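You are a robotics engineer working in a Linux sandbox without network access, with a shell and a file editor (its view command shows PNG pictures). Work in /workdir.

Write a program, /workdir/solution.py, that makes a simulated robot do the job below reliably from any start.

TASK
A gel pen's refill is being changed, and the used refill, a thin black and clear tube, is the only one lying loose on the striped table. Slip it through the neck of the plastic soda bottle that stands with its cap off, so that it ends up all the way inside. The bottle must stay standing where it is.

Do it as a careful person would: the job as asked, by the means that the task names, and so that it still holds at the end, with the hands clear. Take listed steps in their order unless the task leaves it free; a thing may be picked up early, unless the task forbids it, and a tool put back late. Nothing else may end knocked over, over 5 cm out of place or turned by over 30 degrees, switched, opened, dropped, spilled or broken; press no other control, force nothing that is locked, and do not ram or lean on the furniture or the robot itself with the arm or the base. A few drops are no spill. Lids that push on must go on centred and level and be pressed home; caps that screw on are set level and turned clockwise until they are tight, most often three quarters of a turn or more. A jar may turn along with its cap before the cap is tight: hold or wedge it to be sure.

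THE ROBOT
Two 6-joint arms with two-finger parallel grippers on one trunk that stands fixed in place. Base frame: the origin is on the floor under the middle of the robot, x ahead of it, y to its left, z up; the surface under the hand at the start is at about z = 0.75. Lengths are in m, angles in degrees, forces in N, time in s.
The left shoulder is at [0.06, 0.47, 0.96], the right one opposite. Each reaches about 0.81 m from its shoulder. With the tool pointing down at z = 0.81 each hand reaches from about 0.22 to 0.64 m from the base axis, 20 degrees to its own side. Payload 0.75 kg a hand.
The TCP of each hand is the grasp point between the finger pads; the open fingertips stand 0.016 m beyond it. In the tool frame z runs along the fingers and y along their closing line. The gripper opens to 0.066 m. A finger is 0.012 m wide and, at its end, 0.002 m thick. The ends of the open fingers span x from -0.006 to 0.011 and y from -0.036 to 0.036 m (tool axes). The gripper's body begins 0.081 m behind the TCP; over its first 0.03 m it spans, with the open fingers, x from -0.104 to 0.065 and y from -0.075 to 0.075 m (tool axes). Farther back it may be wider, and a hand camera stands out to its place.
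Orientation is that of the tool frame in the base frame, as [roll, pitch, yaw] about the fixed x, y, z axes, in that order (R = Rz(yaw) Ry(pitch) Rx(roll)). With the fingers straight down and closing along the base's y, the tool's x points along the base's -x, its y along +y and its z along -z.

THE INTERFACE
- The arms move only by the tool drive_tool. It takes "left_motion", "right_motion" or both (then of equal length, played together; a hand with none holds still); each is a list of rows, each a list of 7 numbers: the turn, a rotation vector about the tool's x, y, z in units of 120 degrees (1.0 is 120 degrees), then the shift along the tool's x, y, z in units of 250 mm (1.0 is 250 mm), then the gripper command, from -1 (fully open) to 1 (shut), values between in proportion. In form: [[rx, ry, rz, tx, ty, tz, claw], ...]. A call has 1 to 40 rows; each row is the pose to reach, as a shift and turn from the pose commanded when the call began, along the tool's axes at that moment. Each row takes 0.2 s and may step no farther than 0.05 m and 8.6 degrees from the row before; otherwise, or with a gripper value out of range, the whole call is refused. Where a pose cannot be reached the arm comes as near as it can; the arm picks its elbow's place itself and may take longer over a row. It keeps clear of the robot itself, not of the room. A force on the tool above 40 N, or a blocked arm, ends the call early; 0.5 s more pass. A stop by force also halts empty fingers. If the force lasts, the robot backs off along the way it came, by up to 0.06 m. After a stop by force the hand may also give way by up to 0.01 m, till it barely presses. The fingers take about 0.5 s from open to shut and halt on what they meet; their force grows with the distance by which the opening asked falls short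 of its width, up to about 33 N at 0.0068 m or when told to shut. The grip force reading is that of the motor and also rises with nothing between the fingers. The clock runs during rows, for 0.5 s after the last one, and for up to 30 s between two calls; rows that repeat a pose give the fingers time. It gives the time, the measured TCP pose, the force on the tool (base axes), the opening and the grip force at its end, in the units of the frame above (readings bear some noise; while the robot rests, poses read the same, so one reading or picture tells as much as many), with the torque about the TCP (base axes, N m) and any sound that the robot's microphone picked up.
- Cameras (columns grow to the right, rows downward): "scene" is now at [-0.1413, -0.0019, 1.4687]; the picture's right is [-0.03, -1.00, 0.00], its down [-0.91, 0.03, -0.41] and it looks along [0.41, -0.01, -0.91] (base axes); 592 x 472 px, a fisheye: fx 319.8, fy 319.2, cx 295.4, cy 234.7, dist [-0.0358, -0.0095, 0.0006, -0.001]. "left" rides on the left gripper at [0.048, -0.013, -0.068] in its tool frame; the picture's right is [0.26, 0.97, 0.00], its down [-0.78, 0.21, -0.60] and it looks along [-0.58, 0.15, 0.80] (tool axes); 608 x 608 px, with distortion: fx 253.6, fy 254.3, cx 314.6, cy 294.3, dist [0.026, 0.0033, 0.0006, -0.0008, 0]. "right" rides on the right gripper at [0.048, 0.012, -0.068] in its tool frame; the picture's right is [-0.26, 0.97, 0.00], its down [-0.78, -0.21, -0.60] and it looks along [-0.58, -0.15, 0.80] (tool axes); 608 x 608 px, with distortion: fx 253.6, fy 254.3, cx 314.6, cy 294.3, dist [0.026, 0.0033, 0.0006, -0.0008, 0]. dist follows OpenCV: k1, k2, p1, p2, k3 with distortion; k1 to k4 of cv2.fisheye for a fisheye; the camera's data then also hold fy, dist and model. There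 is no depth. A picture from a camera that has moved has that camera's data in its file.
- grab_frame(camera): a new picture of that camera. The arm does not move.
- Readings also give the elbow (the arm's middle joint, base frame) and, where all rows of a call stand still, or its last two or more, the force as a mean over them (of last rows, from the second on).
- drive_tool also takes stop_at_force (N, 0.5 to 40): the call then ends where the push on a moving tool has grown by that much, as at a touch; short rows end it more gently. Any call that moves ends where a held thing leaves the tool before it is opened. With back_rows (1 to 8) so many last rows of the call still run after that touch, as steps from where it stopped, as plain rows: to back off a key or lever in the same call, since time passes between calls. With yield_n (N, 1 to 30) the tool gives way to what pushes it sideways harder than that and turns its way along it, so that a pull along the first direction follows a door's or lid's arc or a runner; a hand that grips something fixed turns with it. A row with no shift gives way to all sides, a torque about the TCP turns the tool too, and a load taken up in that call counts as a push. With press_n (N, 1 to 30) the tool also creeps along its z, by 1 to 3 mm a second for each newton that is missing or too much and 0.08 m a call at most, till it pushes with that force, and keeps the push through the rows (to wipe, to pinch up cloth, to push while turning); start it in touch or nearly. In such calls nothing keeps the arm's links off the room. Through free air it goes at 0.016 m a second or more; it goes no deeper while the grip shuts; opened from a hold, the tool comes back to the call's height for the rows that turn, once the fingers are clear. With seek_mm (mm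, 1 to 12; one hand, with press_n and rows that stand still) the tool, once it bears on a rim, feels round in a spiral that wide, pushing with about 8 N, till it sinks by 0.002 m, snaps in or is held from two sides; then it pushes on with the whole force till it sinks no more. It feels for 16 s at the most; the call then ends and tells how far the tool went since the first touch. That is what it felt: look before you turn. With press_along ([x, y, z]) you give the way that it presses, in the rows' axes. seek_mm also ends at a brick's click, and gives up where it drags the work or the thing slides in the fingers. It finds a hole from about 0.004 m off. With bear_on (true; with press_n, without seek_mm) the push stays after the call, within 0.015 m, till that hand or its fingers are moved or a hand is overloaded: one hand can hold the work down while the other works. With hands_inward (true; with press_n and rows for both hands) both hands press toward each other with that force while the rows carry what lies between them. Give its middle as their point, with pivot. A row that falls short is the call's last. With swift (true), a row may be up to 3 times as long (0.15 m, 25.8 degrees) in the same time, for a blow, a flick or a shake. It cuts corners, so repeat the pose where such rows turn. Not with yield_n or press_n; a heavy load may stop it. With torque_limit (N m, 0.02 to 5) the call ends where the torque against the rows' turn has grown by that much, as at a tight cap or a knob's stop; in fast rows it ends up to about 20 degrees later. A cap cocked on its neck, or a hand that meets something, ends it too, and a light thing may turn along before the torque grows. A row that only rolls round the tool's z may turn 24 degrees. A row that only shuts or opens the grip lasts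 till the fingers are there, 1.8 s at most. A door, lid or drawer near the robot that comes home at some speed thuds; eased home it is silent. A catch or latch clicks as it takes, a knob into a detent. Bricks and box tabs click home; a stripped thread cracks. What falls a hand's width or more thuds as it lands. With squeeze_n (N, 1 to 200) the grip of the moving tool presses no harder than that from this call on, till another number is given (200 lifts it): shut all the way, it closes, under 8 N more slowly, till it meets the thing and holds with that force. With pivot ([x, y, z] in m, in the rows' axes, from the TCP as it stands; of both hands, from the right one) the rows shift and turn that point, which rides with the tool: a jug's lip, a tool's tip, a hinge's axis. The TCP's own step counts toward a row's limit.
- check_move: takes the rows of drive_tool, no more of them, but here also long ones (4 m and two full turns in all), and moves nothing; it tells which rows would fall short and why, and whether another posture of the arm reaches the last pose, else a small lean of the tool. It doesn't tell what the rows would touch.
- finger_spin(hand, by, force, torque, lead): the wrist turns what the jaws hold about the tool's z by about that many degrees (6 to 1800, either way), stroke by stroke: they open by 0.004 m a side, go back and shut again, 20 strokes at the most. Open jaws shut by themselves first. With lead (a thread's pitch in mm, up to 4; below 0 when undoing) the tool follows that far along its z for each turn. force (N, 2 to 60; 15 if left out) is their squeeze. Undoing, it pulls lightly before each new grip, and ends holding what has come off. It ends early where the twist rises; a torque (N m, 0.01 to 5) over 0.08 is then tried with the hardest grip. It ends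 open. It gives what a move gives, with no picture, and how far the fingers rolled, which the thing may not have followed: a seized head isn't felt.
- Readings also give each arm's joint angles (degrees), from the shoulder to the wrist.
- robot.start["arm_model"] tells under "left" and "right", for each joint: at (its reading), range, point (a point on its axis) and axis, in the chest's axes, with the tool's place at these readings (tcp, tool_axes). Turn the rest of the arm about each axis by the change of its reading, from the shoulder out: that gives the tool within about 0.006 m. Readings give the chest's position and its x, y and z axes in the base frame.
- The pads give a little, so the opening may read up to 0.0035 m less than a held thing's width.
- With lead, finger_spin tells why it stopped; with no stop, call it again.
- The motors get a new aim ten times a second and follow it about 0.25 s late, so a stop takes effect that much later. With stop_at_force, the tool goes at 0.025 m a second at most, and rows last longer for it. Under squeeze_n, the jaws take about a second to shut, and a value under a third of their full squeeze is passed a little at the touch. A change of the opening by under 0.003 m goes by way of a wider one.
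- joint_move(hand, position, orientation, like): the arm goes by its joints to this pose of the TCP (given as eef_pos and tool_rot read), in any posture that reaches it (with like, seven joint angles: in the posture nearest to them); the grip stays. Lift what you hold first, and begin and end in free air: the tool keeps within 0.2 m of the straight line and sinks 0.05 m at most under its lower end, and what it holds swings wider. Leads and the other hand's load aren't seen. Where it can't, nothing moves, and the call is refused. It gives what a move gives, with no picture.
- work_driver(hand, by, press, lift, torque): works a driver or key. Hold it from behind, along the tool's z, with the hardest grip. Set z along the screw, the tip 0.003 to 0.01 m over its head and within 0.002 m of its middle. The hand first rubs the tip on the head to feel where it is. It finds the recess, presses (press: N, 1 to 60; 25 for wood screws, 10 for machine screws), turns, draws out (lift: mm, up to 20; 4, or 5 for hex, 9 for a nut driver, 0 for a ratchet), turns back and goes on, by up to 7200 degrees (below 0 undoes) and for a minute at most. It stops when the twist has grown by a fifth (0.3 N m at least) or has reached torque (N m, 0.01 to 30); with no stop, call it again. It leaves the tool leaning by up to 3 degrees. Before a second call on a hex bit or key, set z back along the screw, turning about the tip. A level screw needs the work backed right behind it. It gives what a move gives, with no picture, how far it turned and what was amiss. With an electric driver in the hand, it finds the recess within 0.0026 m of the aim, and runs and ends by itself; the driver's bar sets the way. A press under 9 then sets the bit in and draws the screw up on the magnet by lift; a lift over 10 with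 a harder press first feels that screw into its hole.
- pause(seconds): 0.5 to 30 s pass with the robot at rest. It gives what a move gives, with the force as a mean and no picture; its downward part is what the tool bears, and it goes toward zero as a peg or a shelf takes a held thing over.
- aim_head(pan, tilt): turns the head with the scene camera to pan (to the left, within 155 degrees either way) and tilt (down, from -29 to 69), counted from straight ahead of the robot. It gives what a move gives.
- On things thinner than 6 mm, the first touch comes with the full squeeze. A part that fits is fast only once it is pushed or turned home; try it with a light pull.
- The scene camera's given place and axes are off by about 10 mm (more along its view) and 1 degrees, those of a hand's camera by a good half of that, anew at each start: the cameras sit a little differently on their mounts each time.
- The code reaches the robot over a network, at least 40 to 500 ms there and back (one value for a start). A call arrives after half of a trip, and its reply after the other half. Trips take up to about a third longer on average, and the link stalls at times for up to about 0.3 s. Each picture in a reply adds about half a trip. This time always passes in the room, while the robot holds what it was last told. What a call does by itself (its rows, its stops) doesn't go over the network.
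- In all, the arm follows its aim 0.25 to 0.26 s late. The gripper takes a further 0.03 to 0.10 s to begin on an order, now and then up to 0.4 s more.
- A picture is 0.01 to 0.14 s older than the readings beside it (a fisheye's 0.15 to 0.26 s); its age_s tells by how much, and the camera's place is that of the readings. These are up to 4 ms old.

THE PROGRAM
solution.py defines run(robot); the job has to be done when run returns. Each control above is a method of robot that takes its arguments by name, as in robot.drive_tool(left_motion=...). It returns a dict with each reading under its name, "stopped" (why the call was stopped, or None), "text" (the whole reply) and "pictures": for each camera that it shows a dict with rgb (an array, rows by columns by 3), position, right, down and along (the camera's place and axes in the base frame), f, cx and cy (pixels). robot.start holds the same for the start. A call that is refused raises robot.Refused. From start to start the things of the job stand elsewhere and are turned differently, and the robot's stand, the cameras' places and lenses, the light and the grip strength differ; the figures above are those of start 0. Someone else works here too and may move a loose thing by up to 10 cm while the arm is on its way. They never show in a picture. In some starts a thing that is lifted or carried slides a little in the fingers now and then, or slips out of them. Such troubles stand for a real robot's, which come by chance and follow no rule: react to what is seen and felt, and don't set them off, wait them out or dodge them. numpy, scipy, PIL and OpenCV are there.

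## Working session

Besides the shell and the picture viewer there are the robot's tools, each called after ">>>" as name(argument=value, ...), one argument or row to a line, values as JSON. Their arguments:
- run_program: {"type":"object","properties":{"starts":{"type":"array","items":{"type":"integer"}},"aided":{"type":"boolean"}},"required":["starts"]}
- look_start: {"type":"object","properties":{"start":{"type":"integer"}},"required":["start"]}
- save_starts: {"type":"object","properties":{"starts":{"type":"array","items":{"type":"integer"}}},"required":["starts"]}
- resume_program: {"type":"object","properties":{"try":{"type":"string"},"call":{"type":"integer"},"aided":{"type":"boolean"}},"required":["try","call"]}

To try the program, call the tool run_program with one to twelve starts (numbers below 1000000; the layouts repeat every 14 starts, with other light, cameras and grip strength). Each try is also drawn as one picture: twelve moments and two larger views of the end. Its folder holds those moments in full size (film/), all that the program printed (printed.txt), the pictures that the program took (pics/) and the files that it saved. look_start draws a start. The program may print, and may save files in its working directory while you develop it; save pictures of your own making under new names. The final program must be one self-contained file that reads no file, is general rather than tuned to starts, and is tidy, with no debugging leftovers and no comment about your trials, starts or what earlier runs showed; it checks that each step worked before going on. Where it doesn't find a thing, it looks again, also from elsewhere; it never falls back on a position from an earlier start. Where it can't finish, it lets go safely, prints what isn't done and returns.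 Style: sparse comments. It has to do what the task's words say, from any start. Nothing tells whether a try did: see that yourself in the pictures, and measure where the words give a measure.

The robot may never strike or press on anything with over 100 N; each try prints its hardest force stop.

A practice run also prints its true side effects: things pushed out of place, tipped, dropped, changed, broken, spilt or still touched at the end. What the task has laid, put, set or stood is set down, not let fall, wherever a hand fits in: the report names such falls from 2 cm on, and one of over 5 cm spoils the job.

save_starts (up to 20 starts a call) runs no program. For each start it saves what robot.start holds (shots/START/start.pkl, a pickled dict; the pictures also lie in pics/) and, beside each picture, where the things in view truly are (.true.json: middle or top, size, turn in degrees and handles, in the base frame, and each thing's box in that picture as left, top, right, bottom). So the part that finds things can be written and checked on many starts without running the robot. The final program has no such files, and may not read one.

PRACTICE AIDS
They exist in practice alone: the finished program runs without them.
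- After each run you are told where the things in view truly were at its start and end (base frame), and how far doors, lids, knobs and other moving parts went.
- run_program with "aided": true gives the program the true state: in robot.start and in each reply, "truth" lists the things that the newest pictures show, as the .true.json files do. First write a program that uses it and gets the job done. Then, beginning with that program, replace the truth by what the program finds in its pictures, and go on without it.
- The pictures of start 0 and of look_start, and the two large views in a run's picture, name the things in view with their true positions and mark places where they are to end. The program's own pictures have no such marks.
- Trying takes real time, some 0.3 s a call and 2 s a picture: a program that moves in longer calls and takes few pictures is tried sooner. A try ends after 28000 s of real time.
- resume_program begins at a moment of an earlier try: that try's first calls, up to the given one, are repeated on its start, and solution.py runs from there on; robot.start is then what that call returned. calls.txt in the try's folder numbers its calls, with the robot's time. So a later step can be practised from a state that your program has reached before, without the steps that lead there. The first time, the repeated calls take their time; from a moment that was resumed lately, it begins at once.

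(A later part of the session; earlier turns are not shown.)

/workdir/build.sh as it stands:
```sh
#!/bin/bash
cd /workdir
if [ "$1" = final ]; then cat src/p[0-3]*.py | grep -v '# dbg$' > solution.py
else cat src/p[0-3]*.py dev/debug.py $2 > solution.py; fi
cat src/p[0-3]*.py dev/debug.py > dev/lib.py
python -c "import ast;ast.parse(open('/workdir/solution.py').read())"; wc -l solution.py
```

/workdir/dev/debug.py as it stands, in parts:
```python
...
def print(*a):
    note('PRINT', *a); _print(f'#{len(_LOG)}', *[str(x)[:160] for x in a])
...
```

```bash
cd /workdir; cut -c1-200 runs/005_start0/notes.txt; echo; grep -v "held\|fit\|travel" runs/005_start5/notes.txt | cut -c1-200
```

```text
#0 TRUTH old refill 331.00 86.00 752.00 0.00 90
#0 TRUTH soda bottle 445.00 -156.00 865.00 18.00 0
#1 travel right [  0. -19.  89.   0. 110.   0.] 0 11
#4 feet 0.21 [ 431.  -157.5  750. ]
#4 stations (80 0.25) (145 0.25)
#4 travel right [ 56.8 -15.9 109.9 -18.   64.   40.9] 0 9
#6 fit 0.33 0.86
#6 bottle 0.86 [ 448.7 -165.7  750. ] [-0.36  0.09]
#6 travel right [  0. -19.  89.   0. 110.   0.] 0 9
#9 candidate 0.65 [323.9 103.  752.5] [323.1  32.5 752.5]
#9 grasp left (0.01 0.02 0) [323.9 103.  752.5] [323.1  32.5 752.5]
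#9 travel left [ 47.3  16.3 107.5  17.7  44.3 125.1] 0 14
#11 tips [-1.2 -3.2 -0. ] 1.00
#11 seen 0.98 [329.1 117.6 752.5] [329.9  44.7 752.5]
#11 travel left [ 51.5  29.6  99.8   0.   50.6 142.1] 0 3
#13 tips [-1.2 -3.2 -0. ] 0.84
#13 near 0.99 [332.  121.2 752.5] [333.3  46.2 752.5]
#14 above [ 0.5 -2.3 30.9] [ 0.3 -0.8  5.2]
#15 above [ 0.3 -1.  23.5] [ 1.6 -3.3  6.4]
#16 down 23.50 8.30 -0.30 -0.50
#17 down 15.20 3.30 -0.30 -0.35
#18 down 11.90 2.90 0.10 -0.17
#19 down 9.00 3.10 -0.10 -0.79
#20 down 5.90 2.80 0.20 0.11
#21 down 3.10 2.30 0.70 2.55
#22 down 0.80 0.10 3.60 10.15
#23 TRUTH old refill 329.00 86.00 753.00 1.00 91
#24 gripped 3.60 [331.  134.3 766.6] [331.7 135.2 766. ]
#24 TRUTH old refill 329.00 93.00 859.00 -17.00 74
#25 stations (80 0.25) (145 0.25)
#25 travel right [ 52.2 -15.5 109.6 -15.7  62.4  35.1] 0 9
#26 travel left [58.6 38.  51.7  0.   0.3 -0. ] 1 49
#28 bring [ 1.1  3.5 67.4] 1.10 [ 0.05  0.07  3.82  0.   -4.76  0.67] [58.5 38.1 52.4  5.6  0.4 -6.3]
#29 bring [ 1.1  0.2 47.8] 0.10 [ 0.07 -0.22  0.02  0.    0.1   0.04] [58.6 38.5 55.9  3.7 -4.3 -3.8]
#30 fit 0.34 0.91
#30 bottle 0.91 [ 452.2 -164.9  750. ] [0.12 0.08]
#30 held ((1.50 78.50 14.86))
#30 sight 0 1.50 78.50 [85.7 -3.4 27.5] [ 1.   -0.01  0.05] [  6.5 -16.9  51.1] TRUE c-b [ -6. -15.] tilt 177 yaw -95.0 tip 55 btilt 0
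#30 travel right [ 10.5   4.1  88.1  27.4  81.6 -78.6] 1 20
#32 fit 0.32 0.89
#32 bottle 0.89 [ 450.5 -155.6  750. ] [ 0.93 -0.52]
#32 held ((0.99 66.50 9.45) (0.24 94.00 61.72) (0.19 100.50 55.24))
#32 sight 1 0.99 66.50 [ 81.8 -12.   24.8] [1.   0.02 0.06] [ -1.3 -19.   51.5] TRUE c-b [ -7. -16.] tilt 177 yaw -95.0 tip 52 btilt 0
#32 bring [ -1.3 -19.   51.5] 3.16 [-1.   -1.62  4.06  0.    0.63  0.75] [58.6 38.7 56.2  4.9 -4.5 -4.7]
#33 bring [ 2.1  0.9 24.1] 0.76 [ 0.14 -0.34  2.33  0.   -2.73  0.19] [57.4 37.8 60.3  1.1 -3.9 -0.4]
#34 bring [-0.9 -0.  19.2] 0.10 [-0.04  0.12  0.06  0.   -0.23 -0.08] [57.6 37.4 62.3  0.5 -6.3  0.5]
#35 fit 0.32 0.90
#35 bottle 0.90 [ 450.7 -155.9  750. ] [ 1.02 -0.52]
#35 held ((1.00 74.00 1.87) (1.04 74.00 1.09) (0.02 3.50 29.41))
#35 sight 1 1.04 74.00 [ 82.  -13.1  24.5] [1.   0.02 0.06] [-1.9 -0.3 19. ] TRUE c-b [-3. -2.] tilt 179 yaw -94.0 tip 20 btilt 0
#35 travel right [ 52.2 -15.5 109.6 -15.7  62.4  35.1] 0 11
#37 fit 0.35 0.90
#37 bottle 0.90 [ 448.8 -165.4  750. ] [-0.31  0.04]
#37 held ((1.50 74.00 1.35) (1.50 74.00 1.34) (0.28 47.00 49.71))
#37 sight 0 1.50 74.00 [ 81.  -13.8  25.2] [1.   0.02 0.06] [-2.4 -1.1 21. ] TRUE c-b [-3. -2.] tilt 180 yaw -94.0 tip 21 btilt 0
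#37 bring [-2.4 -1.1 21. ] 0.24 [-0.25  0.73  2.18  0.   -2.87  0.23] [57.6 37.3 62.5  0.1 -6.4  0.9]
#38 bring [ 1.2  1.7 13.9] 0.86 [ 0.14  1.36  0.45  0.   -0.96  0.07] [57.2 37.2 64.6  0.2 -9.3  0.9]
#39 bring [ 0.03  0.34 -4.42] 0.32 [-0.02  0.7   0.74  0.   -1.31  0.3 ] [ 57.4  38.5  65.3  -0.1 -10.5   1.1]
#40 bring [ -0.7  -0.5 -14.9] 0.19 [-0.06  0.01 -0.13  0.    0.28 -0.09] [ 57.4  39.2  66.2   0.3 -12.    1.1]
#41 fit 0.35 0.89
#41 bottle 0.89 [ 449.5 -165.7  750. ] [-0.26 -0.06]
#41 held ((1.50 75.00 1.11) (1.50 75.00 1.21) (-0.04 0.50 72.74))
#41 sight 0 1.50 75.00 [ 81.5 -13.8  25.3] [1.   0.02 0.06] [ -0.7  -0.6 -15.4] TRUE c-b [-2. -2.] tilt 179 yaw -94.0 tip -15 btilt 0
#41 travel right [ 10.5   4.1  88.1  27.4  81.6 -78.6] 0 11
#43 fit 0.34 0.91
#43 bottle 0.91 [ 451.2 -155.8  750. ] [ 1.15 -0.51]
#43 held ((1.39 74.50 2.73) (0.57 75.00 76.87) (0.04 25.00 43.92))
#43 sight 1 1.39 74.50 [ 81.7 -16.1  24.7] [1.   0.01 0.06] [ -3.3  -0.9 -17.7] TRUE c-b [-3. -1.] tilt 179 yaw -94.0 tip -17 btilt 0
#43 bring [ -3.3  -0.9 -17.7] 1.09 [-0.13  1.35  1.27  0.   -2.87 -1.06] [ 57.4  39.3  66.3   0.2 -12.1   1.1]
#44 bring [  1.    1.2 -33.6] 0.28 [ 0.14  1.43  1.1   0.   -2.71 -0.23] [ 57.2  40.4  67.5   0.5 -14.5   0. ]
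#45 bring [  0.   -1.1 -52.3] 0.30 [-0.04  1.12  1.34  0.   -2.76 -0.04] [ 57.4  42.   68.2   0.3 -16.6   0. ]
#46 bring [ -1.6  -1.4 -65.9] 0.43 [-0.15  0.04  0.06  0.    0.24 -0.26] [ 57.4  43.   69.5  -0.6 -19.7   1. ]
#47 bring [  1.    0.8 -70.1] 0.24 [ 0.09 -0.17 -0.17  0.    0.43  0.22] [ 57.2  43.3  69.7   0.3 -19.8  -0.2]
#48 bring [  0.4  -0.5 -68.8] 0.30 [-0.02 -0.17  0.34  0.   -0.38  0.22] [ 57.2  43.3  69.2  -0.5 -19.    0.5]
#49 fit 0.33 0.90
#49 bottle 0.90 [ 451.2 -154.4  750. ] [ 1.08 -0.31]
#49 held ((0.97 68.00 6.97) (0.40 33.50 61.09) (-0.00 0.50 82.38))
#49 sight 1 0.97 68.00 [ 78.6 -15.1  24.8] [1.   0.03 0.06] [ -0.1  -0.6 -65.7] TRUE c-b [-1. -2.] tilt 180 yaw -94.0 tip -67 btilt 0
#49 travel right [ 52.2 -15.5 109.6 -15.7  62.4  35.1] 0 11
#51 fit 0.35 0.90
#51 bottle 0.90 [ 452.4 -164.6  750. ] [0.18 0.13]
#51 held ((1.50 75.50 3.60) (0.51 78.50 6.20) (0.05 25.50 20.24))
#51 sight 0 1.50 75.50 [ 78.4 -15.2  24.9] [1.   0.04 0.06] [ -0.1  -1.8 -62.5] TRUE c-b [-1. -2.] tilt 180 yaw -95.0 tip -65 btilt 0
#51 TRUTH old refill 447.00 -158.00 814.00 -68.00 159
#52 TEXT heard: thud
#53 stations (80 0.25) (145 0.25)
#54 fit 0.24 0.89
#54 bottle 0.89 [ 450.3 -164.9  750. ] [-0.04  0.17]
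#54 inside ((0.73 39.50))
#54 travel right [ 10.5   4.1  88.1  27.4  81.6 -78.6] 1 20
#56 fit 0.18 0.89
#56 bottle 0.89 [ 450.6 -156.1  750. ] [ 0.99 -0.47]
#56 inside ((0.77 43.50))
#56 travel right [  0. -19.  89.   0. 110.   0.] 0 14
#57 travel left [  0. -19.  89.   0. 110.   0.] 0 19
#58 PRINT The refill is in the bottle.

#0 TRUTH old refill 431.00 36.00 752.00 0.00 90
#0 TRUTH soda bottle 463.00 -203.00 865.00 3.00 0
#4 feet 0.22 [ 468.5 -186.   750. ]
#4 stations (80 0.25) (145 0.25)
#6 bottle 0.92 [ 457.8 -212.9  750. ] [ 0.23 -0.52]
#9 candidate 0.50 [437.   80.  752.5] [436.9   5.5 752.5]
#9 grasp left (0.01 0.02 0) [437.   80.  752.5] [436.9   5.5 752.5]
#11 tips [-1.6  5.6  0. ] 0.80
#11 seen 1.04 [428.4  61.  752.5] [433.  -16.4 752.5]
#13 tips [-2.   5.2  0. ] 0.78
#13 near 1.01 [429.1  66.6 752.5] [434.1  -8.2 752.5]
#14 above [ 0.9 -1.4 29.8] [ 3.4 -2.5  4.7]
#15 above [-0.5 -1.6 25.4] [ 1.6 -2.6  4.9]
#16 down 25.40 8.30 -0.30 0.40
#17 down 17.10 2.80 0.20 0.40
#18 down 14.30 2.70 0.30 0.20
#19 down 11.60 4.10 -1.10 1.00
#20 down 7.50 3.60 -0.60 1.00
#21 down 3.90 0.10 2.90 5.20
#22 TRUTH old refill 426.00 35.00 753.00 1.00 91
#23 gripped 3.80 [426.5  80.5 769.3] [428.1  80.6 766. ]
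#23 TRUTH old refill 423.00 39.00 848.00 -19.00 75
#24 stations (80 0.25) (145 0.25)
#27 bring [ 0.7  2.8 66.8] 0.60 [ 0.03 -0.83  4.7   0.   -3.54  0.51] [59.7 57.7 16.5 -0.1 15.6 -0.4]
#28 bring [ 0.9 -0.3 31.7] 1.30 [-0.02 -1.19 -0.29  0.    0.21  0.26] [59.8 57.8 22.   0.3 11.5 -0.6]
#29 bring [-0.6 -0.1 55.7] 0.60 [-0.03  1.28 -1.82  0.    1.14 -0.04] [59.9 55.6 23.1 -2.2 10.8  2.1]
#30 bring [-1.8 -1.8 60.9] 0.60 [-0.16 -0.73  3.14  0.   -1.81 -0.07] [60.  57.8 17.7 -0.1 14.   0.1]
#31 bring [ 1.1 -0.6 40.3] 0.60 [ 0.06 -0.99  0.46  0.   -0.07 -0.07] [59.8 57.8 20.9 -1.  12.   1. ]
#32 bring [ 0.4  1.7 42.3] 0.70 [ 0.2   0.81 -2.68  0.    1.35 -0.46] [59.6 55.8 24.5  0.7 10.3 -0.3]
#33 bring [ 0.6  0.1 68.8] 1.40 [-0.03  1.08  0.4   0.   -0.11  0.3 ] [59.8 55.8 20.6  0.3 12.3 -0.6]
#34 bring [ 0.4  0.1 45.7] 0.40 [-0.01 -0.43  0.26  0.   -0.19  0.18] [59.9 57.  21.6 -1.8 11.8  1.5]
#35 bottle 0.90 [ 457.8 -213.6  750. ] [ 0.15 -0.5 ]
#35 sight 0 1.50 81.50 [97.2 -5.6 22.7] [ 1.    0.01 -0.04] [-0.3 -8.6 37.4] TRUE c-b [-19. -19.] tilt 175 yaw -96.0 tip 44 btilt 0
#37 bottle 0.89 [ 468.2 -207.2  750. ] [ 0.8  -0.51]
#37 sight 1 0.88 68.00 [ 86.4 -22.4  17.8] [ 1.    0.06 -0.02] [-15.5 -12.5  46.2] TRUE c-b [-19. -20.] tilt 175 yaw -96.0 tip 43 btilt 0
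#37 bring [-15.5 -12.5  46.2] 3.81 [ -2.1  -6.   16.7   0.  -12.6   3.3] [59.9 57.6 20.5 -1.7 12.5  1.7]
#38 bring [ 3.   0.3 17.9] 0.73 [ 0.17 -1.17  2.73  0.   -2.27  0.12] [57.6 52.1 37.9  3.5 -0.4 -0.3]
#39 bring [-0.3  1.1 16.9] 0.31 [-0.03  0.27 -0.57  0.    0.14  0.26] [57.8 50.6 41.2  0.  -2.9  3.1]
#40 bottle 0.89 [ 467.8 -208.2  750. ] [ 0.76 -0.64]
#40 sight 1 0.72 76.00 [ 92.3 -22.2  17.7] [ 1.    0.09 -0.01] [ 0.4  1.3 11. ] TRUE c-b [-3. -1.] tilt 178 yaw -95.0 tip 13 btilt 0
#42 bottle 0.90 [ 457.7 -213.5  750. ] [ 0.01 -0.51]
#42 sight 0 1.50 73.50 [ 91.4 -22.9  18.5] [ 1.    0.09 -0.01] [-0.6 -0.1 13.1] TRUE c-b [-4. -1.] tilt 178 yaw -95.0 tip 14 btilt 0
#42 bring [-0.6 -0.1 13.1] 1.78 [-0.38  0.69  1.84  0.   -1.89  1.66] [57.9 50.4 41.5 -0.6 -3.1  3.8]
#43 bring [1.26 2.05 2.53] 0.76 [ 0.19  1.28  0.36  0.   -0.9  -0.19] [57.3 50.3 43.9 -1.3 -5.6  6.5]
#44 bring [ 0.19 -0.18 -8.5 ] 0.46 [-0.    0.33  0.29  0.   -0.16  0.05] [57.5 51.3 44.  -0.3 -6.3  5.1]
#45 bring [  0.8  -0.2 -15.5] 0.09 [ 0.03 -0.19  0.25  0.   -0.03  0.08] [57.6 51.8 44.   1.1 -6.4  3.7]
#46 bottle 0.91 [ 455.2 -214.1  750. ] [-0.25 -0.55]
#46 sight 0 1.40 74.00 [ 92.5 -23.3  18.9] [ 1.    0.08 -0.01] [  0.7  -0.8 -16.5] TRUE c-b [-1. -1.] tilt 180 yaw -95.0 tip -16 btilt 0
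#48 bottle 0.89 [ 467.9 -207.   750. ] [ 0.79 -0.5 ]
#48 sight 1 1.17 53.50 [ 92.5 -24.6  18.6] [ 1.    0.08 -0.01] [ -1.1  -1.5 -19.2] TRUE c-b [-1. -1.] tilt 180 yaw -95.0 tip -19 btilt 0
#48 bring [ -1.1  -1.5 -19.2] 0.39 [-0.09  0.49  2.62  0.   -3.27 -0.35] [57.6 51.9 44.2  1.1 -6.4  3.7]
#49 bring [ -1.5   0.2 -32.6] 0.23 [-0.06  1.29  0.99  0.   -2.28 -0.23] [57.5 52.  46.6 -1.6 -9.1  6.2]
#50 bring [  1.   -0.1 -50.6] 0.47 [ 0.03  0.99  1.27  0.   -1.93  0.33] [ 57.5  53.4  47.6   0.2 -11.9   3.9]
#51 bring [  0.3   0.4 -68.8] 0.28 [ 0.02  0.01 -0.07  0.   -0.04  0.26] [ 57.4  54.4  48.9  -1.  -13.7   5.1]
#52 bottle 0.86 [ 467.2 -211.6  750. ] [ 0.71 -1.02]
#52 sight 1 0.87 76.50 [ 91.9 -25.9  18.2] [ 1.    0.07 -0.01] [ -0.8   0.1 -68.1] TRUE c-b [-1.  0.] tilt 179 yaw -95.0 tip -68 btilt 0
#54 bottle 0.87 [ 458.2 -213.2  750. ] [ 0.03 -0.5 ]
#54 sight 0 1.26 71.50 [ 90.5 -26.1  18.3] [ 1.    0.07 -0.01] [ -0.5   0.3 -69.4] TRUE c-b [-1.  0.] tilt 179 yaw -95.0 tip -71 btilt 0
#54 TRUTH old refill 461.00 -195.00 816.00 -80.00 166
#55 TEXT heard: thud
#56 stations (80 0.25) (145 0.25)
#57 bottle 0.90 [ 457.7 -213.3  750. ] [ 0.09 -0.5 ]
#57 inside ((0.75 45.50))
#59 bottle 0.87 [ 468.2 -207.   750. ] [ 0.85 -0.59]
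#59 inside ((0.85 41.50))
#61 PRINT The refill is in the bottle.
```

View /workdir/runs/005_start0/film.png

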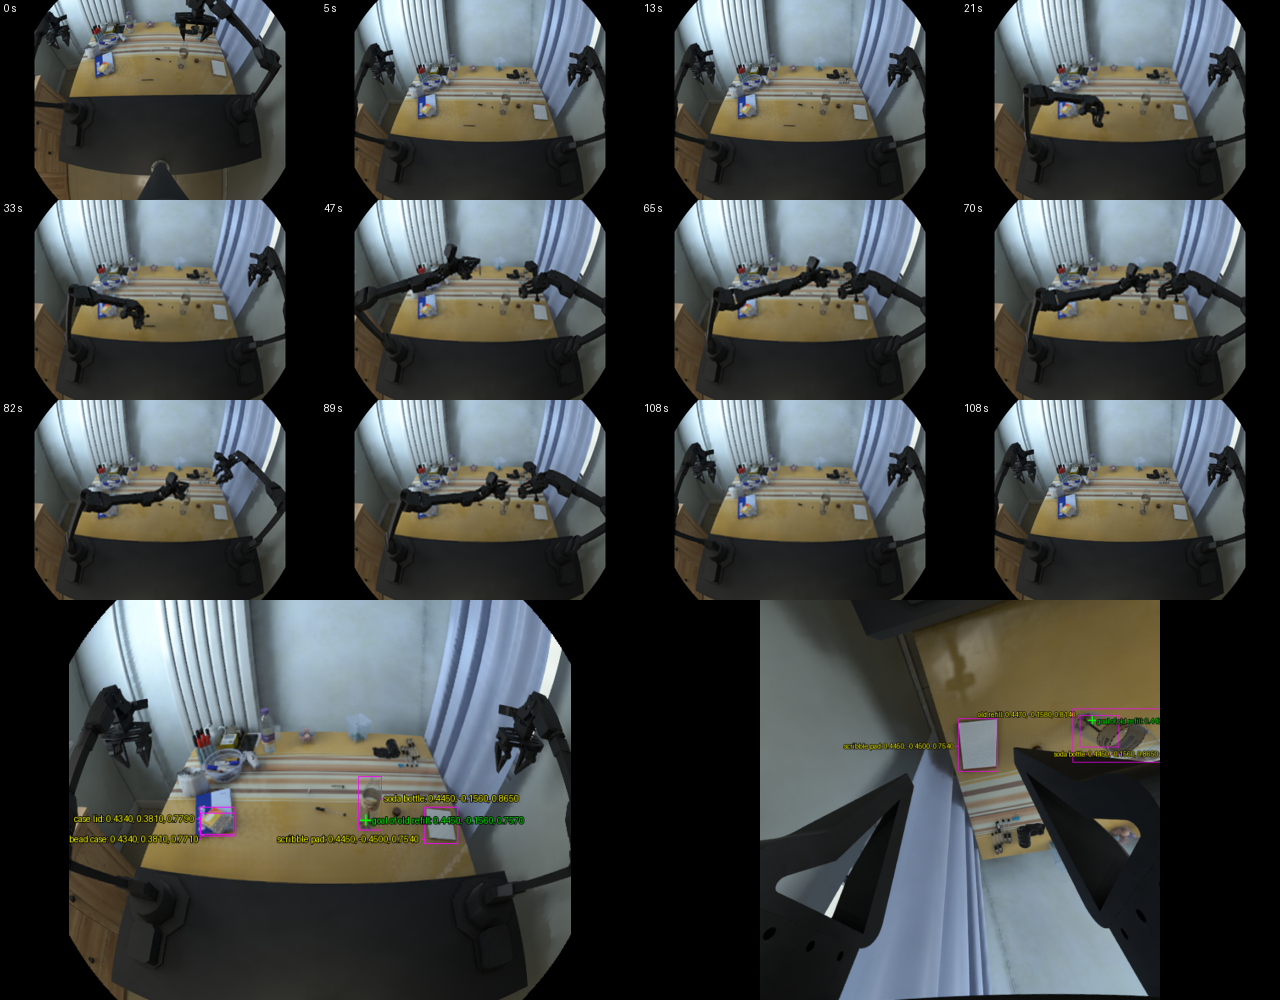

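```bash
cd /workdir; sed -i 's/^PLAY = .*/PLAY = np.array([0.08, 0.55, 0.35, 0.0, 0.2, 0.0])/' src/p0_head.py; ./build.sh
```

```text
976 solution.py
```

>>> run_program(
  starts=[1,2,3,4,6,7,8,9,10,11,12,13],
  aided=true,
)

```text
start 1: the program ran to its end; ended at 103 s after 57 calls; force stops 0; side effects: none; picture: runs/006_start1/film.png
truly, at the start (base frame, m): old refill middle [0.331, 0.086, 0.752], turned 0.0 degrees; soda bottle middle [0.364, -0.158, 0.865], turned -85.0 degrees; wooden bead middle [0.4, 0.385, 0.771], turned 160.0 degrees; wooden bead middle [0.395, 0.371, 0.771], turned 35.0 degrees; case lid middle [0.434, 0.381, 0.779], turned to -0.0 degrees (shut 0.0, open 170.0); wooden bead middle [0.386, 0.358, 0.771], turned -90.0 degrees; wooden bead middle [0.414, 0.378, 0.771], turned -175.0 degrees; wooden bead middle [0.409, 0.364, 0.771], turned 60.0 degrees; wooden bead middle [0.4, 0.351, 0.771], turned -65.0 degrees; wooden bead middle [0.428, 0.371, 0.771], turned -150.0 degrees; wooden bead middle [0.423, 0.357, 0.771], turned 85.0 degrees; bead case middle [0.434, 0.381, 0.771], turned -117.0 degrees; wooden bead middle [0.415, 0.344, 0.771], turned -40.0 degrees; wooden bead middle [0.442, 0.364, 0.771], turned -125.0 degrees; wooden bead middle [0.438, 0.35, 0.771], turned 109.0 degrees; wooden bead middle [0.429, 0.337, 0.771], turned -14.0 degrees
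truly, at the end (base frame, m): old refill middle [0.35, -0.159, 0.817], turned -124.0 degrees; soda bottle middle [0.364, -0.158, 0.865], turned -85.0 degrees; wooden bead middle [0.4, 0.385, 0.771], turned 160.0 degrees; wooden bead middle [0.395, 0.371, 0.771], turned 35.0 degrees; case lid middle [0.434, 0.381, 0.779], turned to -0.0 degrees (shut 0.0, open 170.0); wooden bead middle [0.386, 0.358, 0.771], turned -90.0 degrees; wooden bead middle [0.414, 0.378, 0.771], turned -175.0 degrees; wooden bead middle [0.409, 0.364, 0.771], turned 60.0 degrees; wooden bead middle [0.4, 0.351, 0.771], turned -65.0 degrees; wooden bead middle [0.428, 0.371, 0.771], turned -150.0 degrees; wooden bead middle [0.423, 0.357, 0.771], turned 85.0 degrees; bead case middle [0.434, 0.381, 0.771], turned -117.0 degrees; wooden bead middle [0.415, 0.344, 0.771], turned -40.0 degrees; wooden bead middle [0.442, 0.364, 0.771], turned -125.0 degrees; scribble pad middle [0.445, -0.45, 0.754], turned -98.0 degrees; wooden bead middle [0.438, 0.35, 0.771], turned 109.0 degrees
truly, parts that move: case lid turns from 0 (shut) to 170 (open) degrees: -0 at the start, -0 to -0 on the way, -0 at the end
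#58 The refill is in the bottle.
calls 58 pics 15 cpu 9

start 2: the program ran to its end; ended at 118 s after 62 calls; force stops 0; side effects: none; picture: runs/006_start2/film.png
truly, at the start (base frame, m): old refill middle [0.381, 0.136, 0.752], turned 0.0 degrees; soda bottle middle [0.311, -0.163, 0.865], turned 172.0 degrees
truly, at the end (base frame, m): old refill middle [0.315, -0.159, 0.815], turned -106.0 degrees; soda bottle middle [0.311, -0.163, 0.865], turned 172.0 degrees; wooden bead middle [0.436, 0.408, 0.771], turned -90.0 degrees; wooden bead middle [0.445, 0.421, 0.771], turned 35.0 degrees; wooden bead middle [0.45, 0.435, 0.771], turned 160.0 degrees; wooden bead middle [0.45, 0.401, 0.771], turned -65.0 degrees; wooden bead middle [0.459, 0.414, 0.771], turned 60.0 degrees; wooden bead middle [0.464, 0.428, 0.771], turned -175.0 degrees; case lid middle [0.484, 0.431, 0.779], turned to -0.0 degrees (shut 0.0, open 170.0); wooden bead middle [0.465, 0.394, 0.771], turned -40.0 degrees; wooden bead middle [0.473, 0.407, 0.771], turned 85.0 degrees; wooden bead middle [0.478, 0.421, 0.771], turned -150.0 degrees; bead case middle [0.484, 0.431, 0.771], turned -117.0 degrees; wooden bead middle [0.479, 0.387, 0.771], turned -14.0 degrees; wooden bead middle [0.492, 0.413, 0.771], turned -125.0 degrees; wooden bead middle [0.488, 0.4, 0.771], turned 109.0 degrees
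truly, parts that move: case lid turns from 0 (shut) to 170 (open) degrees: -0 at the start, -0 to -0 on the way, -0 at the end
#63 The refill is in the bottle.
calls 63 pics 16 cpu 11

start 3: the program ran to its end; ended at 125 s after 58 calls; force stops 0; side effects: none; picture: runs/006_start3/film.png
truly, at the start (base frame, m): old refill middle [0.431, 0.086, 0.752], turned 0.0 degrees; soda bottle middle [0.461, -0.094, 0.865], turned 118.0 degrees
truly, at the end (base frame, m): old refill middle [0.457, -0.09, 0.815], turned -136.0 degrees; soda bottle middle [0.461, -0.094, 0.865], turned 118.0 degrees; wooden bead middle [0.5, 0.385, 0.771], turned 160.0 degrees; wooden bead middle [0.486, 0.358, 0.771], turned -90.0 degrees; wooden bead middle [0.495, 0.371, 0.771], turned 35.0 degrees
#59 The refill is in the bottle.
calls 59 pics 15 cpu 10

start 4: the program ran to its end; ended at 148 s after 70 calls; force stops 0; side effects: none; picture: runs/006_start4/film.png
truly, at the start (base frame, m): old refill middle [0.381, 0.186, 0.752], turned 0.0 degrees; soda bottle middle [0.506, -0.057, 0.865], turned 102.0 degrees
truly, at the end (base frame, m): old refill middle [0.51, -0.072, 0.818], turned -95.0 degrees; soda bottle middle [0.506, -0.057, 0.865], turned 102.0 degrees; wooden bead middle [0.436, 0.458, 0.771], turned -90.0 degrees; wooden bead middle [0.445, 0.471, 0.771], turned 35.0 degrees; wooden bead middle [0.45, 0.485, 0.771], turned 160.0 degrees; wooden bead middle [0.45, 0.451, 0.771], turned -65.0 degrees; wooden bead middle [0.459, 0.464, 0.771], turned 60.0 degrees; wooden bead middle [0.464, 0.478, 0.771], turned -175.0 degrees; case lid middle [0.484, 0.481, 0.779], turned to -0.0 degrees (shut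 0.0, open 170.0); wooden bead middle [0.465, 0.444, 0.771], turned -40.0 degrees; wooden bead middle [0.473, 0.457, 0.771], turned 85.0 degrees; wooden bead middle [0.478, 0.471, 0.771], turned -150.0 degrees; wooden bead middle [0.479, 0.437, 0.771], turned -14.0 degrees; bead case middle [0.484, 0.481, 0.771], turned -117.0 degrees
truly, parts that move: case lid turns from 0 (shut) to 170 (open) degrees: -0 at the start, -0 to -0 on the way, -0 at the end
#71 The refill is in the bottle.
calls 71 pics 19 cpu 12

start 6: the program ran to its end; ended at 129 s after 61 calls; force stops 0; side effects: none; picture: runs/006_start6/film.png
truly, at the start (base frame, m): old refill middle [0.381, 0.086, 0.752], turned 0.0 degrees; soda bottle middle [0.394, -0.22, 0.865], turned -150.0 degrees; wooden bead middle [0.45, 0.385, 0.771], turned 160.0 degrees; wooden bead middle [0.445, 0.371, 0.771], turned 35.0 degrees; wooden bead middle [0.436, 0.358, 0.771], turned -90.0 degrees; wooden bead middle [0.464, 0.378, 0.771], turned -175.0 degrees; case lid middle [0.484, 0.381, 0.779], turned to -0.0 degrees (shut 0.0, open 170.0); wooden bead middle [0.459, 0.364, 0.771], turned 60.0 degrees; wooden bead middle [0.45, 0.351, 0.771], turned -65.0 degrees; wooden bead middle [0.478, 0.371, 0.771], turned -150.0 degrees; wooden bead middle [0.473, 0.357, 0.771], turned 85.0 degrees; wooden bead middle [0.465, 0.344, 0.771], turned -40.0 degrees; bead case middle [0.484, 0.381, 0.771], turned -117.0 degrees
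truly, at the end (base frame, m): old refill middle [0.399, -0.218, 0.815], turned -142.0 degrees; soda bottle middle [0.394, -0.22, 0.865], turned -150.0 degrees; wooden bead middle [0.45, 0.385, 0.771], turned 160.0 degrees; wooden bead middle [0.445, 0.371, 0.771], turned 35.0 degrees; wooden bead middle [0.436, 0.358, 0.771], turned -90.0 degrees; wooden bead middle [0.464, 0.378, 0.771], turned -175.0 degrees; case lid middle [0.484, 0.381, 0.779], turned to -0.0 degrees (shut 0.0, open 170.0); wooden bead middle [0.459, 0.364, 0.771], turned 60.0 degrees; wooden bead middle [0.45, 0.351, 0.771], turned -65.0 degrees; wooden bead middle [0.478, 0.371, 0.771], turned -150.0 degrees; wooden bead middle [0.473, 0.357, 0.771], turned 85.0 degrees; wooden bead middle [0.465, 0.344, 0.771], turned -40.0 degrees; bead case middle [0.484, 0.381, 0.771], turned -117.0 degrees; wooden bead middle [0.492, 0.364, 0.771], turned -125.0 degrees; wooden bead middle [0.479, 0.337, 0.771], turned -14.0 degrees; wooden bead middle [0.488, 0.35, 0.771], turned 109.0 degrees
truly, parts that move: case lid turns from 0 (shut) to 170 (open) degrees: -0 at the start, -0 to -0 on the way, -0 at the end
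#62 The refill is in the bottle.
calls 62 pics 17 cpu 11

start 7: the program ran to its end; ended at 112 s after 58 calls; force stops 0; side effects: none; picture: runs/006_start7/film.png
truly, at the start (base frame, m): old refill middle [0.381, 0.036, 0.752], turned 0.0 degrees; soda bottle middle [0.425, -0.136, 0.865], turned 80.0 degrees; wooden bead middle [0.45, 0.335, 0.771], turned 160.0 degrees; wooden bead middle [0.445, 0.321, 0.771], turned 35.0 degrees; wooden bead middle [0.436, 0.308, 0.771], turned -90.0 degrees; case lid middle [0.484, 0.331, 0.779], turned to -0.0 degrees (shut 0.0, open 170.0)
truly, at the end (base frame, m): old refill middle [0.427, -0.133, 0.815], turned -108.0 degrees; soda bottle middle [0.425, -0.136, 0.865], turned 80.0 degrees; wooden bead middle [0.45, 0.335, 0.771], turned 160.0 degrees; wooden bead middle [0.445, 0.321, 0.771], turned 35.0 degrees; wooden bead middle [0.436, 0.308, 0.771], turned -90.0 degrees; case lid middle [0.484, 0.331, 0.779], turned to -0.0 degrees (shut 0.0, open 170.0); wooden bead middle [0.464, 0.328, 0.771], turned -175.0 degrees; wooden bead middle [0.459, 0.314, 0.771], turned 60.0 degrees
truly, parts that move: case lid turns from 0 (shut) to 170 (open) degrees: -0 at the start, -0 to -0 on the way, -0 at the end
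#59 The refill is in the bottle.
calls 59 pics 15 cpu 10

start 8: the program ran to its end; ended at 116 s after 65 calls; force stops 0; side effects: none; picture: runs/006_start8/film.png
truly, at the start (base frame, m): old refill middle [0.381, 0.086, 0.752], turned 0.0 degrees; soda bottle middle [0.457, -0.179, 0.865], turned 24.0 degrees
truly, at the end (base frame, m): old refill middle [0.459, -0.175, 0.815], turned -128.0 degrees; soda bottle middle [0.457, -0.179, 0.865], turned 24.0 degrees; wooden bead middle [0.45, 0.385, 0.771], turned 160.0 degrees; wooden bead middle [0.445, 0.371, 0.771], turned 35.0 degrees; wooden bead middle [0.436, 0.358, 0.771], turned -90.0 degrees; wooden bead middle [0.464, 0.378, 0.771], turned -175.0 degrees; case lid middle [0.484, 0.381, 0.779], turned to -0.0 degrees (shut 0.0, open 170.0); wooden bead middle [0.459, 0.364, 0.771], turned 60.0 degrees; wooden bead middle [0.45, 0.351, 0.771], turned -65.0 degrees; wooden bead middle [0.478, 0.371, 0.771], turned -150.0 degrees; wooden bead middle [0.473, 0.357, 0.771], turned 85.0 degrees; wooden bead middle [0.465, 0.344, 0.771], turned -40.0 degrees; bead case middle [0.484, 0.381, 0.771], turned -117.0 degrees; wooden bead middle [0.492, 0.363, 0.771], turned -125.0 degrees
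truly, parts that move: case lid turns from 0 (shut) to 170 (open) degrees: -0 at the start, -0 to -0 on the way, -0 at the end; upper notebook cover turns from 0 (shut) to 178 (open) degrees: -0 at the start, -0 to -0 on the way, -0 at the end; lower notebook cover turns from 0 (shut) to 178 (open) degrees: -0 at the start, -0 to -0 on the way, -0 at the end
#66 The refill is in the bottle.
calls 66 pics 15 cpu 10

start 9: the program ran to its end; ended at 105 s after 59 calls; force stops 0; side effects: none; picture: runs/006_start9/film.png
truly, at the start (base frame, m): old refill middle [0.431, 0.136, 0.752], turned 0.0 degrees; soda bottle middle [0.481, -0.024, 0.865], turned 66.0 degrees
truly, at the end (base frame, m): old refill middle [0.48, -0.018, 0.815], turned -126.0 degrees; soda bottle middle [0.481, -0.024, 0.865], turned 66.0 degrees; wooden bead middle [0.486, 0.408, 0.771], turned -90.0 degrees; wooden bead middle [0.495, 0.421, 0.771], turned 35.0 degrees; wooden bead middle [0.5, 0.435, 0.771], turned 160.0 degrees; wooden bead middle [0.5, 0.401, 0.771], turned -65.0 degrees; wooden bead middle [0.509, 0.414, 0.771], turned 60.0 degrees; wooden bead middle [0.514, 0.428, 0.771], turned -175.0 degrees; case lid middle [0.534, 0.431, 0.779], turned to -0.0 degrees (shut 0.0, open 170.0); wooden bead middle [0.515, 0.394, 0.771], turned -40.0 degrees
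truly, parts that move: case lid turns from 0 (shut) to 170 (open) degrees: -0 at the start, -0 to -0 on the way, -0 at the end
#60 The refill is in the bottle.
calls 60 pics 15 cpu 10

start 10: the program ran to its end; ended at 113 s after 56 calls; force stops 0; side effects: none; picture: runs/006_start10/film.png
truly, at the start (base frame, m): old refill middle [0.381, 0.186, 0.752], turned 0.0 degrees; soda bottle middle [0.456, -0.092, 0.865], turned -56.0 degrees
truly, at the end (base frame, m): old refill middle [0.458, -0.087, 0.815], turned -94.0 degrees; soda bottle middle [0.456, -0.092, 0.865], turned -56.0 degrees; wooden bead middle [0.436, 0.458, 0.771], turned -90.0 degrees; wooden bead middle [0.445, 0.471, 0.771], turned 35.0 degrees; wooden bead middle [0.45, 0.485, 0.771], turned 160.0 degrees; wooden bead middle [0.45, 0.451, 0.771], turned -65.0 degrees; wooden bead middle [0.459, 0.464, 0.771], turned 60.0 degrees; wooden bead middle [0.464, 0.478, 0.771], turned -175.0 degrees; case lid middle [0.484, 0.481, 0.779], turned to -0.0 degrees (shut 0.0, open 170.0); wooden bead middle [0.465, 0.444, 0.771], turned -40.0 degrees; wooden bead middle [0.473, 0.457, 0.771], turned 85.0 degrees; wooden bead middle [0.478, 0.471, 0.771], turned -150.0 degrees; wooden bead middle [0.479, 0.437, 0.771], turned -14.0 degrees; wooden bead middle [0.488, 0.45, 0.771], turned 109.0 degrees; bead case middle [0.484, 0.481, 0.771], turned -117.0 degrees; wooden bead middle [0.492, 0.464, 0.771], turned -125.0 degrees
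truly, parts that move: case lid turns from 0 (shut) to 170 (open) degrees: -0 at the start, -0 to -0 on the way, -0 at the end
#57 The refill is in the bottle.
calls 57 pics 15 cpu 10

start 11: the program ran to its end; ended at 109 s after 65 calls; force stops 0; side effects: none; picture: runs/006_start11/film.png
truly, at the start (base frame, m): old refill middle [0.431, 0.086, 0.752], turned 0.0 degrees; soda bottle middle [0.372, -0.074, 0.865], turned -37.0 degrees
truly, at the end (base frame, m): old refill middle [0.376, -0.073, 0.815], turned -121.0 degrees; soda bottle middle [0.372, -0.074, 0.865], turned -37.0 degrees; wooden bead middle [0.5, 0.385, 0.771], turned 160.0 degrees; wooden bead middle [0.486, 0.358, 0.771], turned -90.0 degrees; wooden bead middle [0.495, 0.371, 0.771], turned 35.0 degrees
#66 The refill is in the bottle.
calls 66 pics 15 cpu 10

start 12: the program ran to its end; ended at 123 s after 60 calls; force stops 0; side effects: none; picture: runs/006_start12/film.png
truly, at the start (base frame, m): old refill middle [0.381, 0.086, 0.752], turned 0.0 degrees; soda bottle middle [0.31, -0.195, 0.865], turned -22.0 degrees
truly, at the end (base frame, m): old refill middle [0.319, -0.207, 0.818], turned -137.0 degrees; soda bottle middle [0.31, -0.195, 0.865], turned -22.0 degrees; wooden bead middle [0.45, 0.385, 0.771], turned 160.0 degrees; wooden bead middle [0.445, 0.371, 0.771], turned 35.0 degrees; wooden bead middle [0.436, 0.358, 0.771], turned -90.0 degrees; wooden bead middle [0.464, 0.378, 0.771], turned -175.0 degrees; case lid middle [0.484, 0.381, 0.779], turned to -0.0 degrees (shut 0.0, open 170.0); wooden bead middle [0.459, 0.364, 0.771], turned 60.0 degrees; wooden bead middle [0.45, 0.351, 0.771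], turned -65.0 degrees; wooden bead middle [0.478, 0.371, 0.771], turned -150.0 degrees; wooden bead middle [0.473, 0.357, 0.771], turned 85.0 degrees; wooden bead middle [0.465, 0.344, 0.771], turned -40.0 degrees; bead case middle [0.484, 0.381, 0.771], turned -117.0 degrees; wooden bead middle [0.479, 0.337, 0.771], turned -14.0 degrees
truly, parts that move: case lid turns from 0 (shut) to 170 (open) degrees: -0 at the start, -0 to -0 on the way, -0 at the end; upper notebook cover turns from 0 (shut) to 178 (open) degrees: -0 at the start, -0 to -0 on the way, -0 at the end; lower notebook cover turns from 0 (shut) to 178 (open) degrees: -0 at the start, -0 to -0 on the way, -0 at the end
#61 The refill is in the bottle.
calls 61 pics 15 cpu 9

start 13: the program ran to its end; ended at 127 s after 57 calls; force stops 0; side effects: none; picture: runs/006_start13/film.png
truly, at the start (base frame, m): old refill middle [0.381, 0.036, 0.752], turned 0.0 degrees; soda bottle middle [0.328, -0.177, 0.865], turned -16.0 degrees; wooden bead middle [0.45, 0.335, 0.771], turned 160.0 degrees; wooden bead middle [0.445, 0.321, 0.771], turned 35.0 degrees; wooden bead middle [0.464, 0.328, 0.771], turned -175.0 degrees; case lid middle [0.484, 0.331, 0.779], turned to -0.0 degrees (shut 0.0, open 170.0)
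truly, at the end (base frame, m): old refill middle [0.329, -0.179, 0.814], turned -130.0 degrees; soda bottle middle [0.328, -0.177, 0.865], turned -16.0 degrees; wooden bead middle [0.45, 0.335, 0.771], turned 160.0 degrees; wooden bead middle [0.445, 0.321, 0.771], turned 35.0 degrees; wooden bead middle [0.436, 0.308, 0.771], turned -90.0 degrees; case lid middle [0.484, 0.331, 0.779], turned to -0.0 degrees (shut 0.0, open 170.0); wooden bead middle [0.464, 0.328, 0.771], turned -175.0 degrees; wooden bead middle [0.459, 0.314, 0.771], turned 60.0 degrees
truly, parts that move: case lid turns from 0 (shut) to 170 (open) degrees: -0 at the start, -0 to -0 on the way, -0 at the end
#58 The refill is in the bottle.
calls 58 pics 15 cpu 9
```

```bash
cd /workdir; cat > dev/summ.py <<'E'
import sys,re,glob,numpy as np
def nums(s): return [float(x) for x in re.findall(r'-?\d+\.?\d*',s)]
for d in sorted(sum((glob.glob(f'/workdir/runs/{a}_start*') for a in sys.argv[1:]),[]),key=lambda d:nums(d)):
    L=[l.rstrip().split(' ',1)[1] for l in open(d+'/notes.txt') if ' ' in l]
    g=lambda k:[l[len(k):] for l in L if l.startswith(k)]
    fits=np.array([nums(l) for l in g('fit ')]); sg=g('sight ')
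    sc=[nums(l)[1] for l in sg]; ln=[nums(l)[2] for l in sg]
    miss=[np.hypot(*nums(l)[9:11]) for l in sg]
    tm=[np.hypot(*nums(l.split('TRUE c-b')[1])[:2]) for l in sg if 'TRUE' in l]
    ins=[nums(l)[:2] for l in g('inside ')]
    print(d.split('/')[-1],'feet',[nums(l)[0] for l in g('feet ')],'cand',[nums(l)[0] for l in g('candidate ')],'seen',len(g('seen ')),'grip',[nums(l)[0] for l in g('gripped ')],'fit',fits.min(0) if len(fits) else None,'held %.2f %d-%d'%(min(sc),min(ln),max(ln)) if sc else '','miss',' '.join('%.0f'%m for m in miss[1::2]),'true',' '.join('%.0f'%m for m in tm[1::2]),'in',ins,'bring',len(g('bring ')))
E
python dev/summ.py 006; for s in 2 4 6; do echo == $s; grep -E "TRUTH|seen|candidate|grasp|near|gripped|TEXT|feet" runs/006_start$s/notes.txt | cut -c1-150; done
```

```text
006_start1 feet [0.26] cand [0.63] seen 1 grip [3.8] fit [0.2  0.86] held 1.10 46-75 miss 12 2 1 1 true 13 1 1 1 in [[0.54, 36.0], [0.5, 41.5]] bring 14
006_start2 feet [0.27] cand [0.77] seen 2 grip [4.0] fit [0.28 0.88] held 0.99 47-75 miss 3 0 1 1 true 6 2 1 1 in [[0.71, 34.5], [0.71, 41.0]] bring 16
006_start3 feet [0.37] cand [0.6] seen 1 grip [3.5] fit [0.27 0.63] held 0.40 66-85 miss 23 0 2 1 true 12 4 1 0 in [[0.61, 37.5], [0.57, 41.0]] bring 14
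006_start4 feet [0.37] cand [0.69] seen 1 grip [3.8] fit [0.38 0.86] held 0.58 46-82 miss 27 5 4 2 1 2 true 26 3 1 2 1 2 in [[0.79, 42.0], [0.74, 37.0]] bring 23
006_start6 feet [0.18] cand [0.44] seen 1 grip [3.9] fit [0.22 0.86] held 0.69 63-75 miss 10 6 2 3 1 true 11 3 2 3 1 in [[0.63, 42.5], [0.69, 41.0]] bring 16
006_start7 feet [0.11] cand [0.49] seen 1 grip [3.6] fit [0.12 0.62] held 0.72 58-79 miss 19 2 2 2 true 14 2 1 1 in [[0.49, 42.0], [0.49, 40.0]] bring 15
006_start8 feet [0.19] cand [0.54] seen 1 grip [3.8] fit [0.28 0.84] held 0.80 47-75 miss 5 1 2 1 true 7 1 2 1 in [[0.64, 49.0], [0.58, 34.5]] bring 21
006_start9 feet [0.25] cand [0.47] seen 1 grip [3.8] fit [0.37 0.72] held 0.70 61-79 miss 3 3 1 1 true 6 2 0 1 in [[0.61, 42.5], [0.55, 59.5]] bring 16
006_start10 feet [0.29] cand [0.82] seen 1 grip [3.9] fit [0.32 0.83] held 0.79 55-79 miss 13 0 3 2 true 18 1 4 3 in [[0.64, 44.5], [0.65, 39.0]] bring 14
006_start11 feet [0.27] cand [0.62] seen 1 grip [3.6] fit [0.21 0.87] held 0.98 57-80 miss 16 2 2 1 true 16 1 1 1 in [[0.78, 41.0], [1.04, 42.5]] bring 22
006_start12 feet [0.17] cand [0.52] seen 1 grip [3.6] fit [0.19 0.79] held 1.17 38-76 miss 20 1 1 0 true 17 1 1 0 in [[0.52, 49.0], [0.43, 50.5]] bring 16
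006_start13 feet [0.3] cand [0.76] seen 1 grip [3.9] fit [0.32 0.84] held 0.99 71-79 miss 8 0 2 1 true 2 2 1 1 in [[0.7, 41.5], [0.71, 43.0]] bring 14
== 2
#0 TRUTH old refill 381.00 136.00 752.00 0.00 90
#0 TRUTH soda bottle 311.00 -163.00 865.00 172.00 0
#5 feet 0.27 [ 329.  -139.5  750. ]
#10 candidate 0.77 [407.  189.5 752.5] [406.9 114.  752.5]
#10 grasp left (0.01 0.02 0) [407.  189.5 752.5] [406.9 114.  752.5]
#12 seen 1.02 [379.1 159.3 752.5] [380.9  81.4 752.5]
#12 grasp left (0.01 0.02 0) [379.1 159.3 752.5] [380.9  81.4 752.5]
#14 seen 1.02 [380.4 161.9 752.5] [382.3  84.5 752.5]
#16 near 0.86 [381.5 164.7 752.5] [384.   89.7 752.5]
#27 TRUTH old refill 379.00 135.00 753.00 1.00 91
#28 gripped 4.00 [379.5 177.1 765.1] [381.1 178.6 766. ]
#28 TRUTH old refill 380.00 141.00 864.00 -14.00 74
#56 TRUTH old refill 315.00 -159.00 815.00 -106.00 163
#57 TEXT heard: thud
== 4
#0 TRUTH old refill 381.00 186.00 752.00 0.00 90
#0 TRUTH soda bottle 506.00 -57.00 865.00 102.00 0
#5 feet 0.37 [539. -54. 750.]
#10 candidate 0.69 [409.  219.5 752.5] [409.3 144.5 752.5]
#10 grasp left (0.01 0.02 0) [409.  219.5 752.5] [409.3 144.5 752.5]
#12 seen 1.04 [383.9 205.3 752.5] [382.3 126.8 752.5]
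#14 near 0.91 [379.2 207.9 752.5] [377.6 132.9 752.5]
#24 TRUTH old refill 377.00 186.00 754.00 1.00 92
#25 gripped 3.80 [376.1 220.4 766.7] [379.5 221.8 766. ]
#25 TRUTH old refill 380.00 187.00 864.00 -14.00 74
#64 TRUTH old refill 510.00 -72.00 818.00 -95.00 173
#65 TEXT heard: thud
== 6
#0 TRUTH old refill 381.00 86.00 752.00 0.00 90
#0 TRUTH soda bottle 394.00 -220.00 865.00 -150.00 0
#4 feet 0.18 [ 399.5 -202.5  750. ]
#9 candidate 0.44 [383.2 135.  752.5] [384.6  57.  752.5]
#9 grasp left (0.01 0.02 0) [383.2 135.  752.5] [384.6  57.  752.5]
#11 seen 0.80 [382.8 113.5 752.5] [383.7  42.5 752.5]
#13 near 0.77 [382.4 110.  752.5] [381.8  35.  752.5]
#25 gripped 3.90 [382.8 121.3 764.8] [382.5 123.9 766. ]
#25 TRUTH old refill 382.00 91.00 859.00 -6.00 75
#55 TRUTH old refill 399.00 -218.00 815.00 -142.00 163
#56 TEXT heard: thud
```

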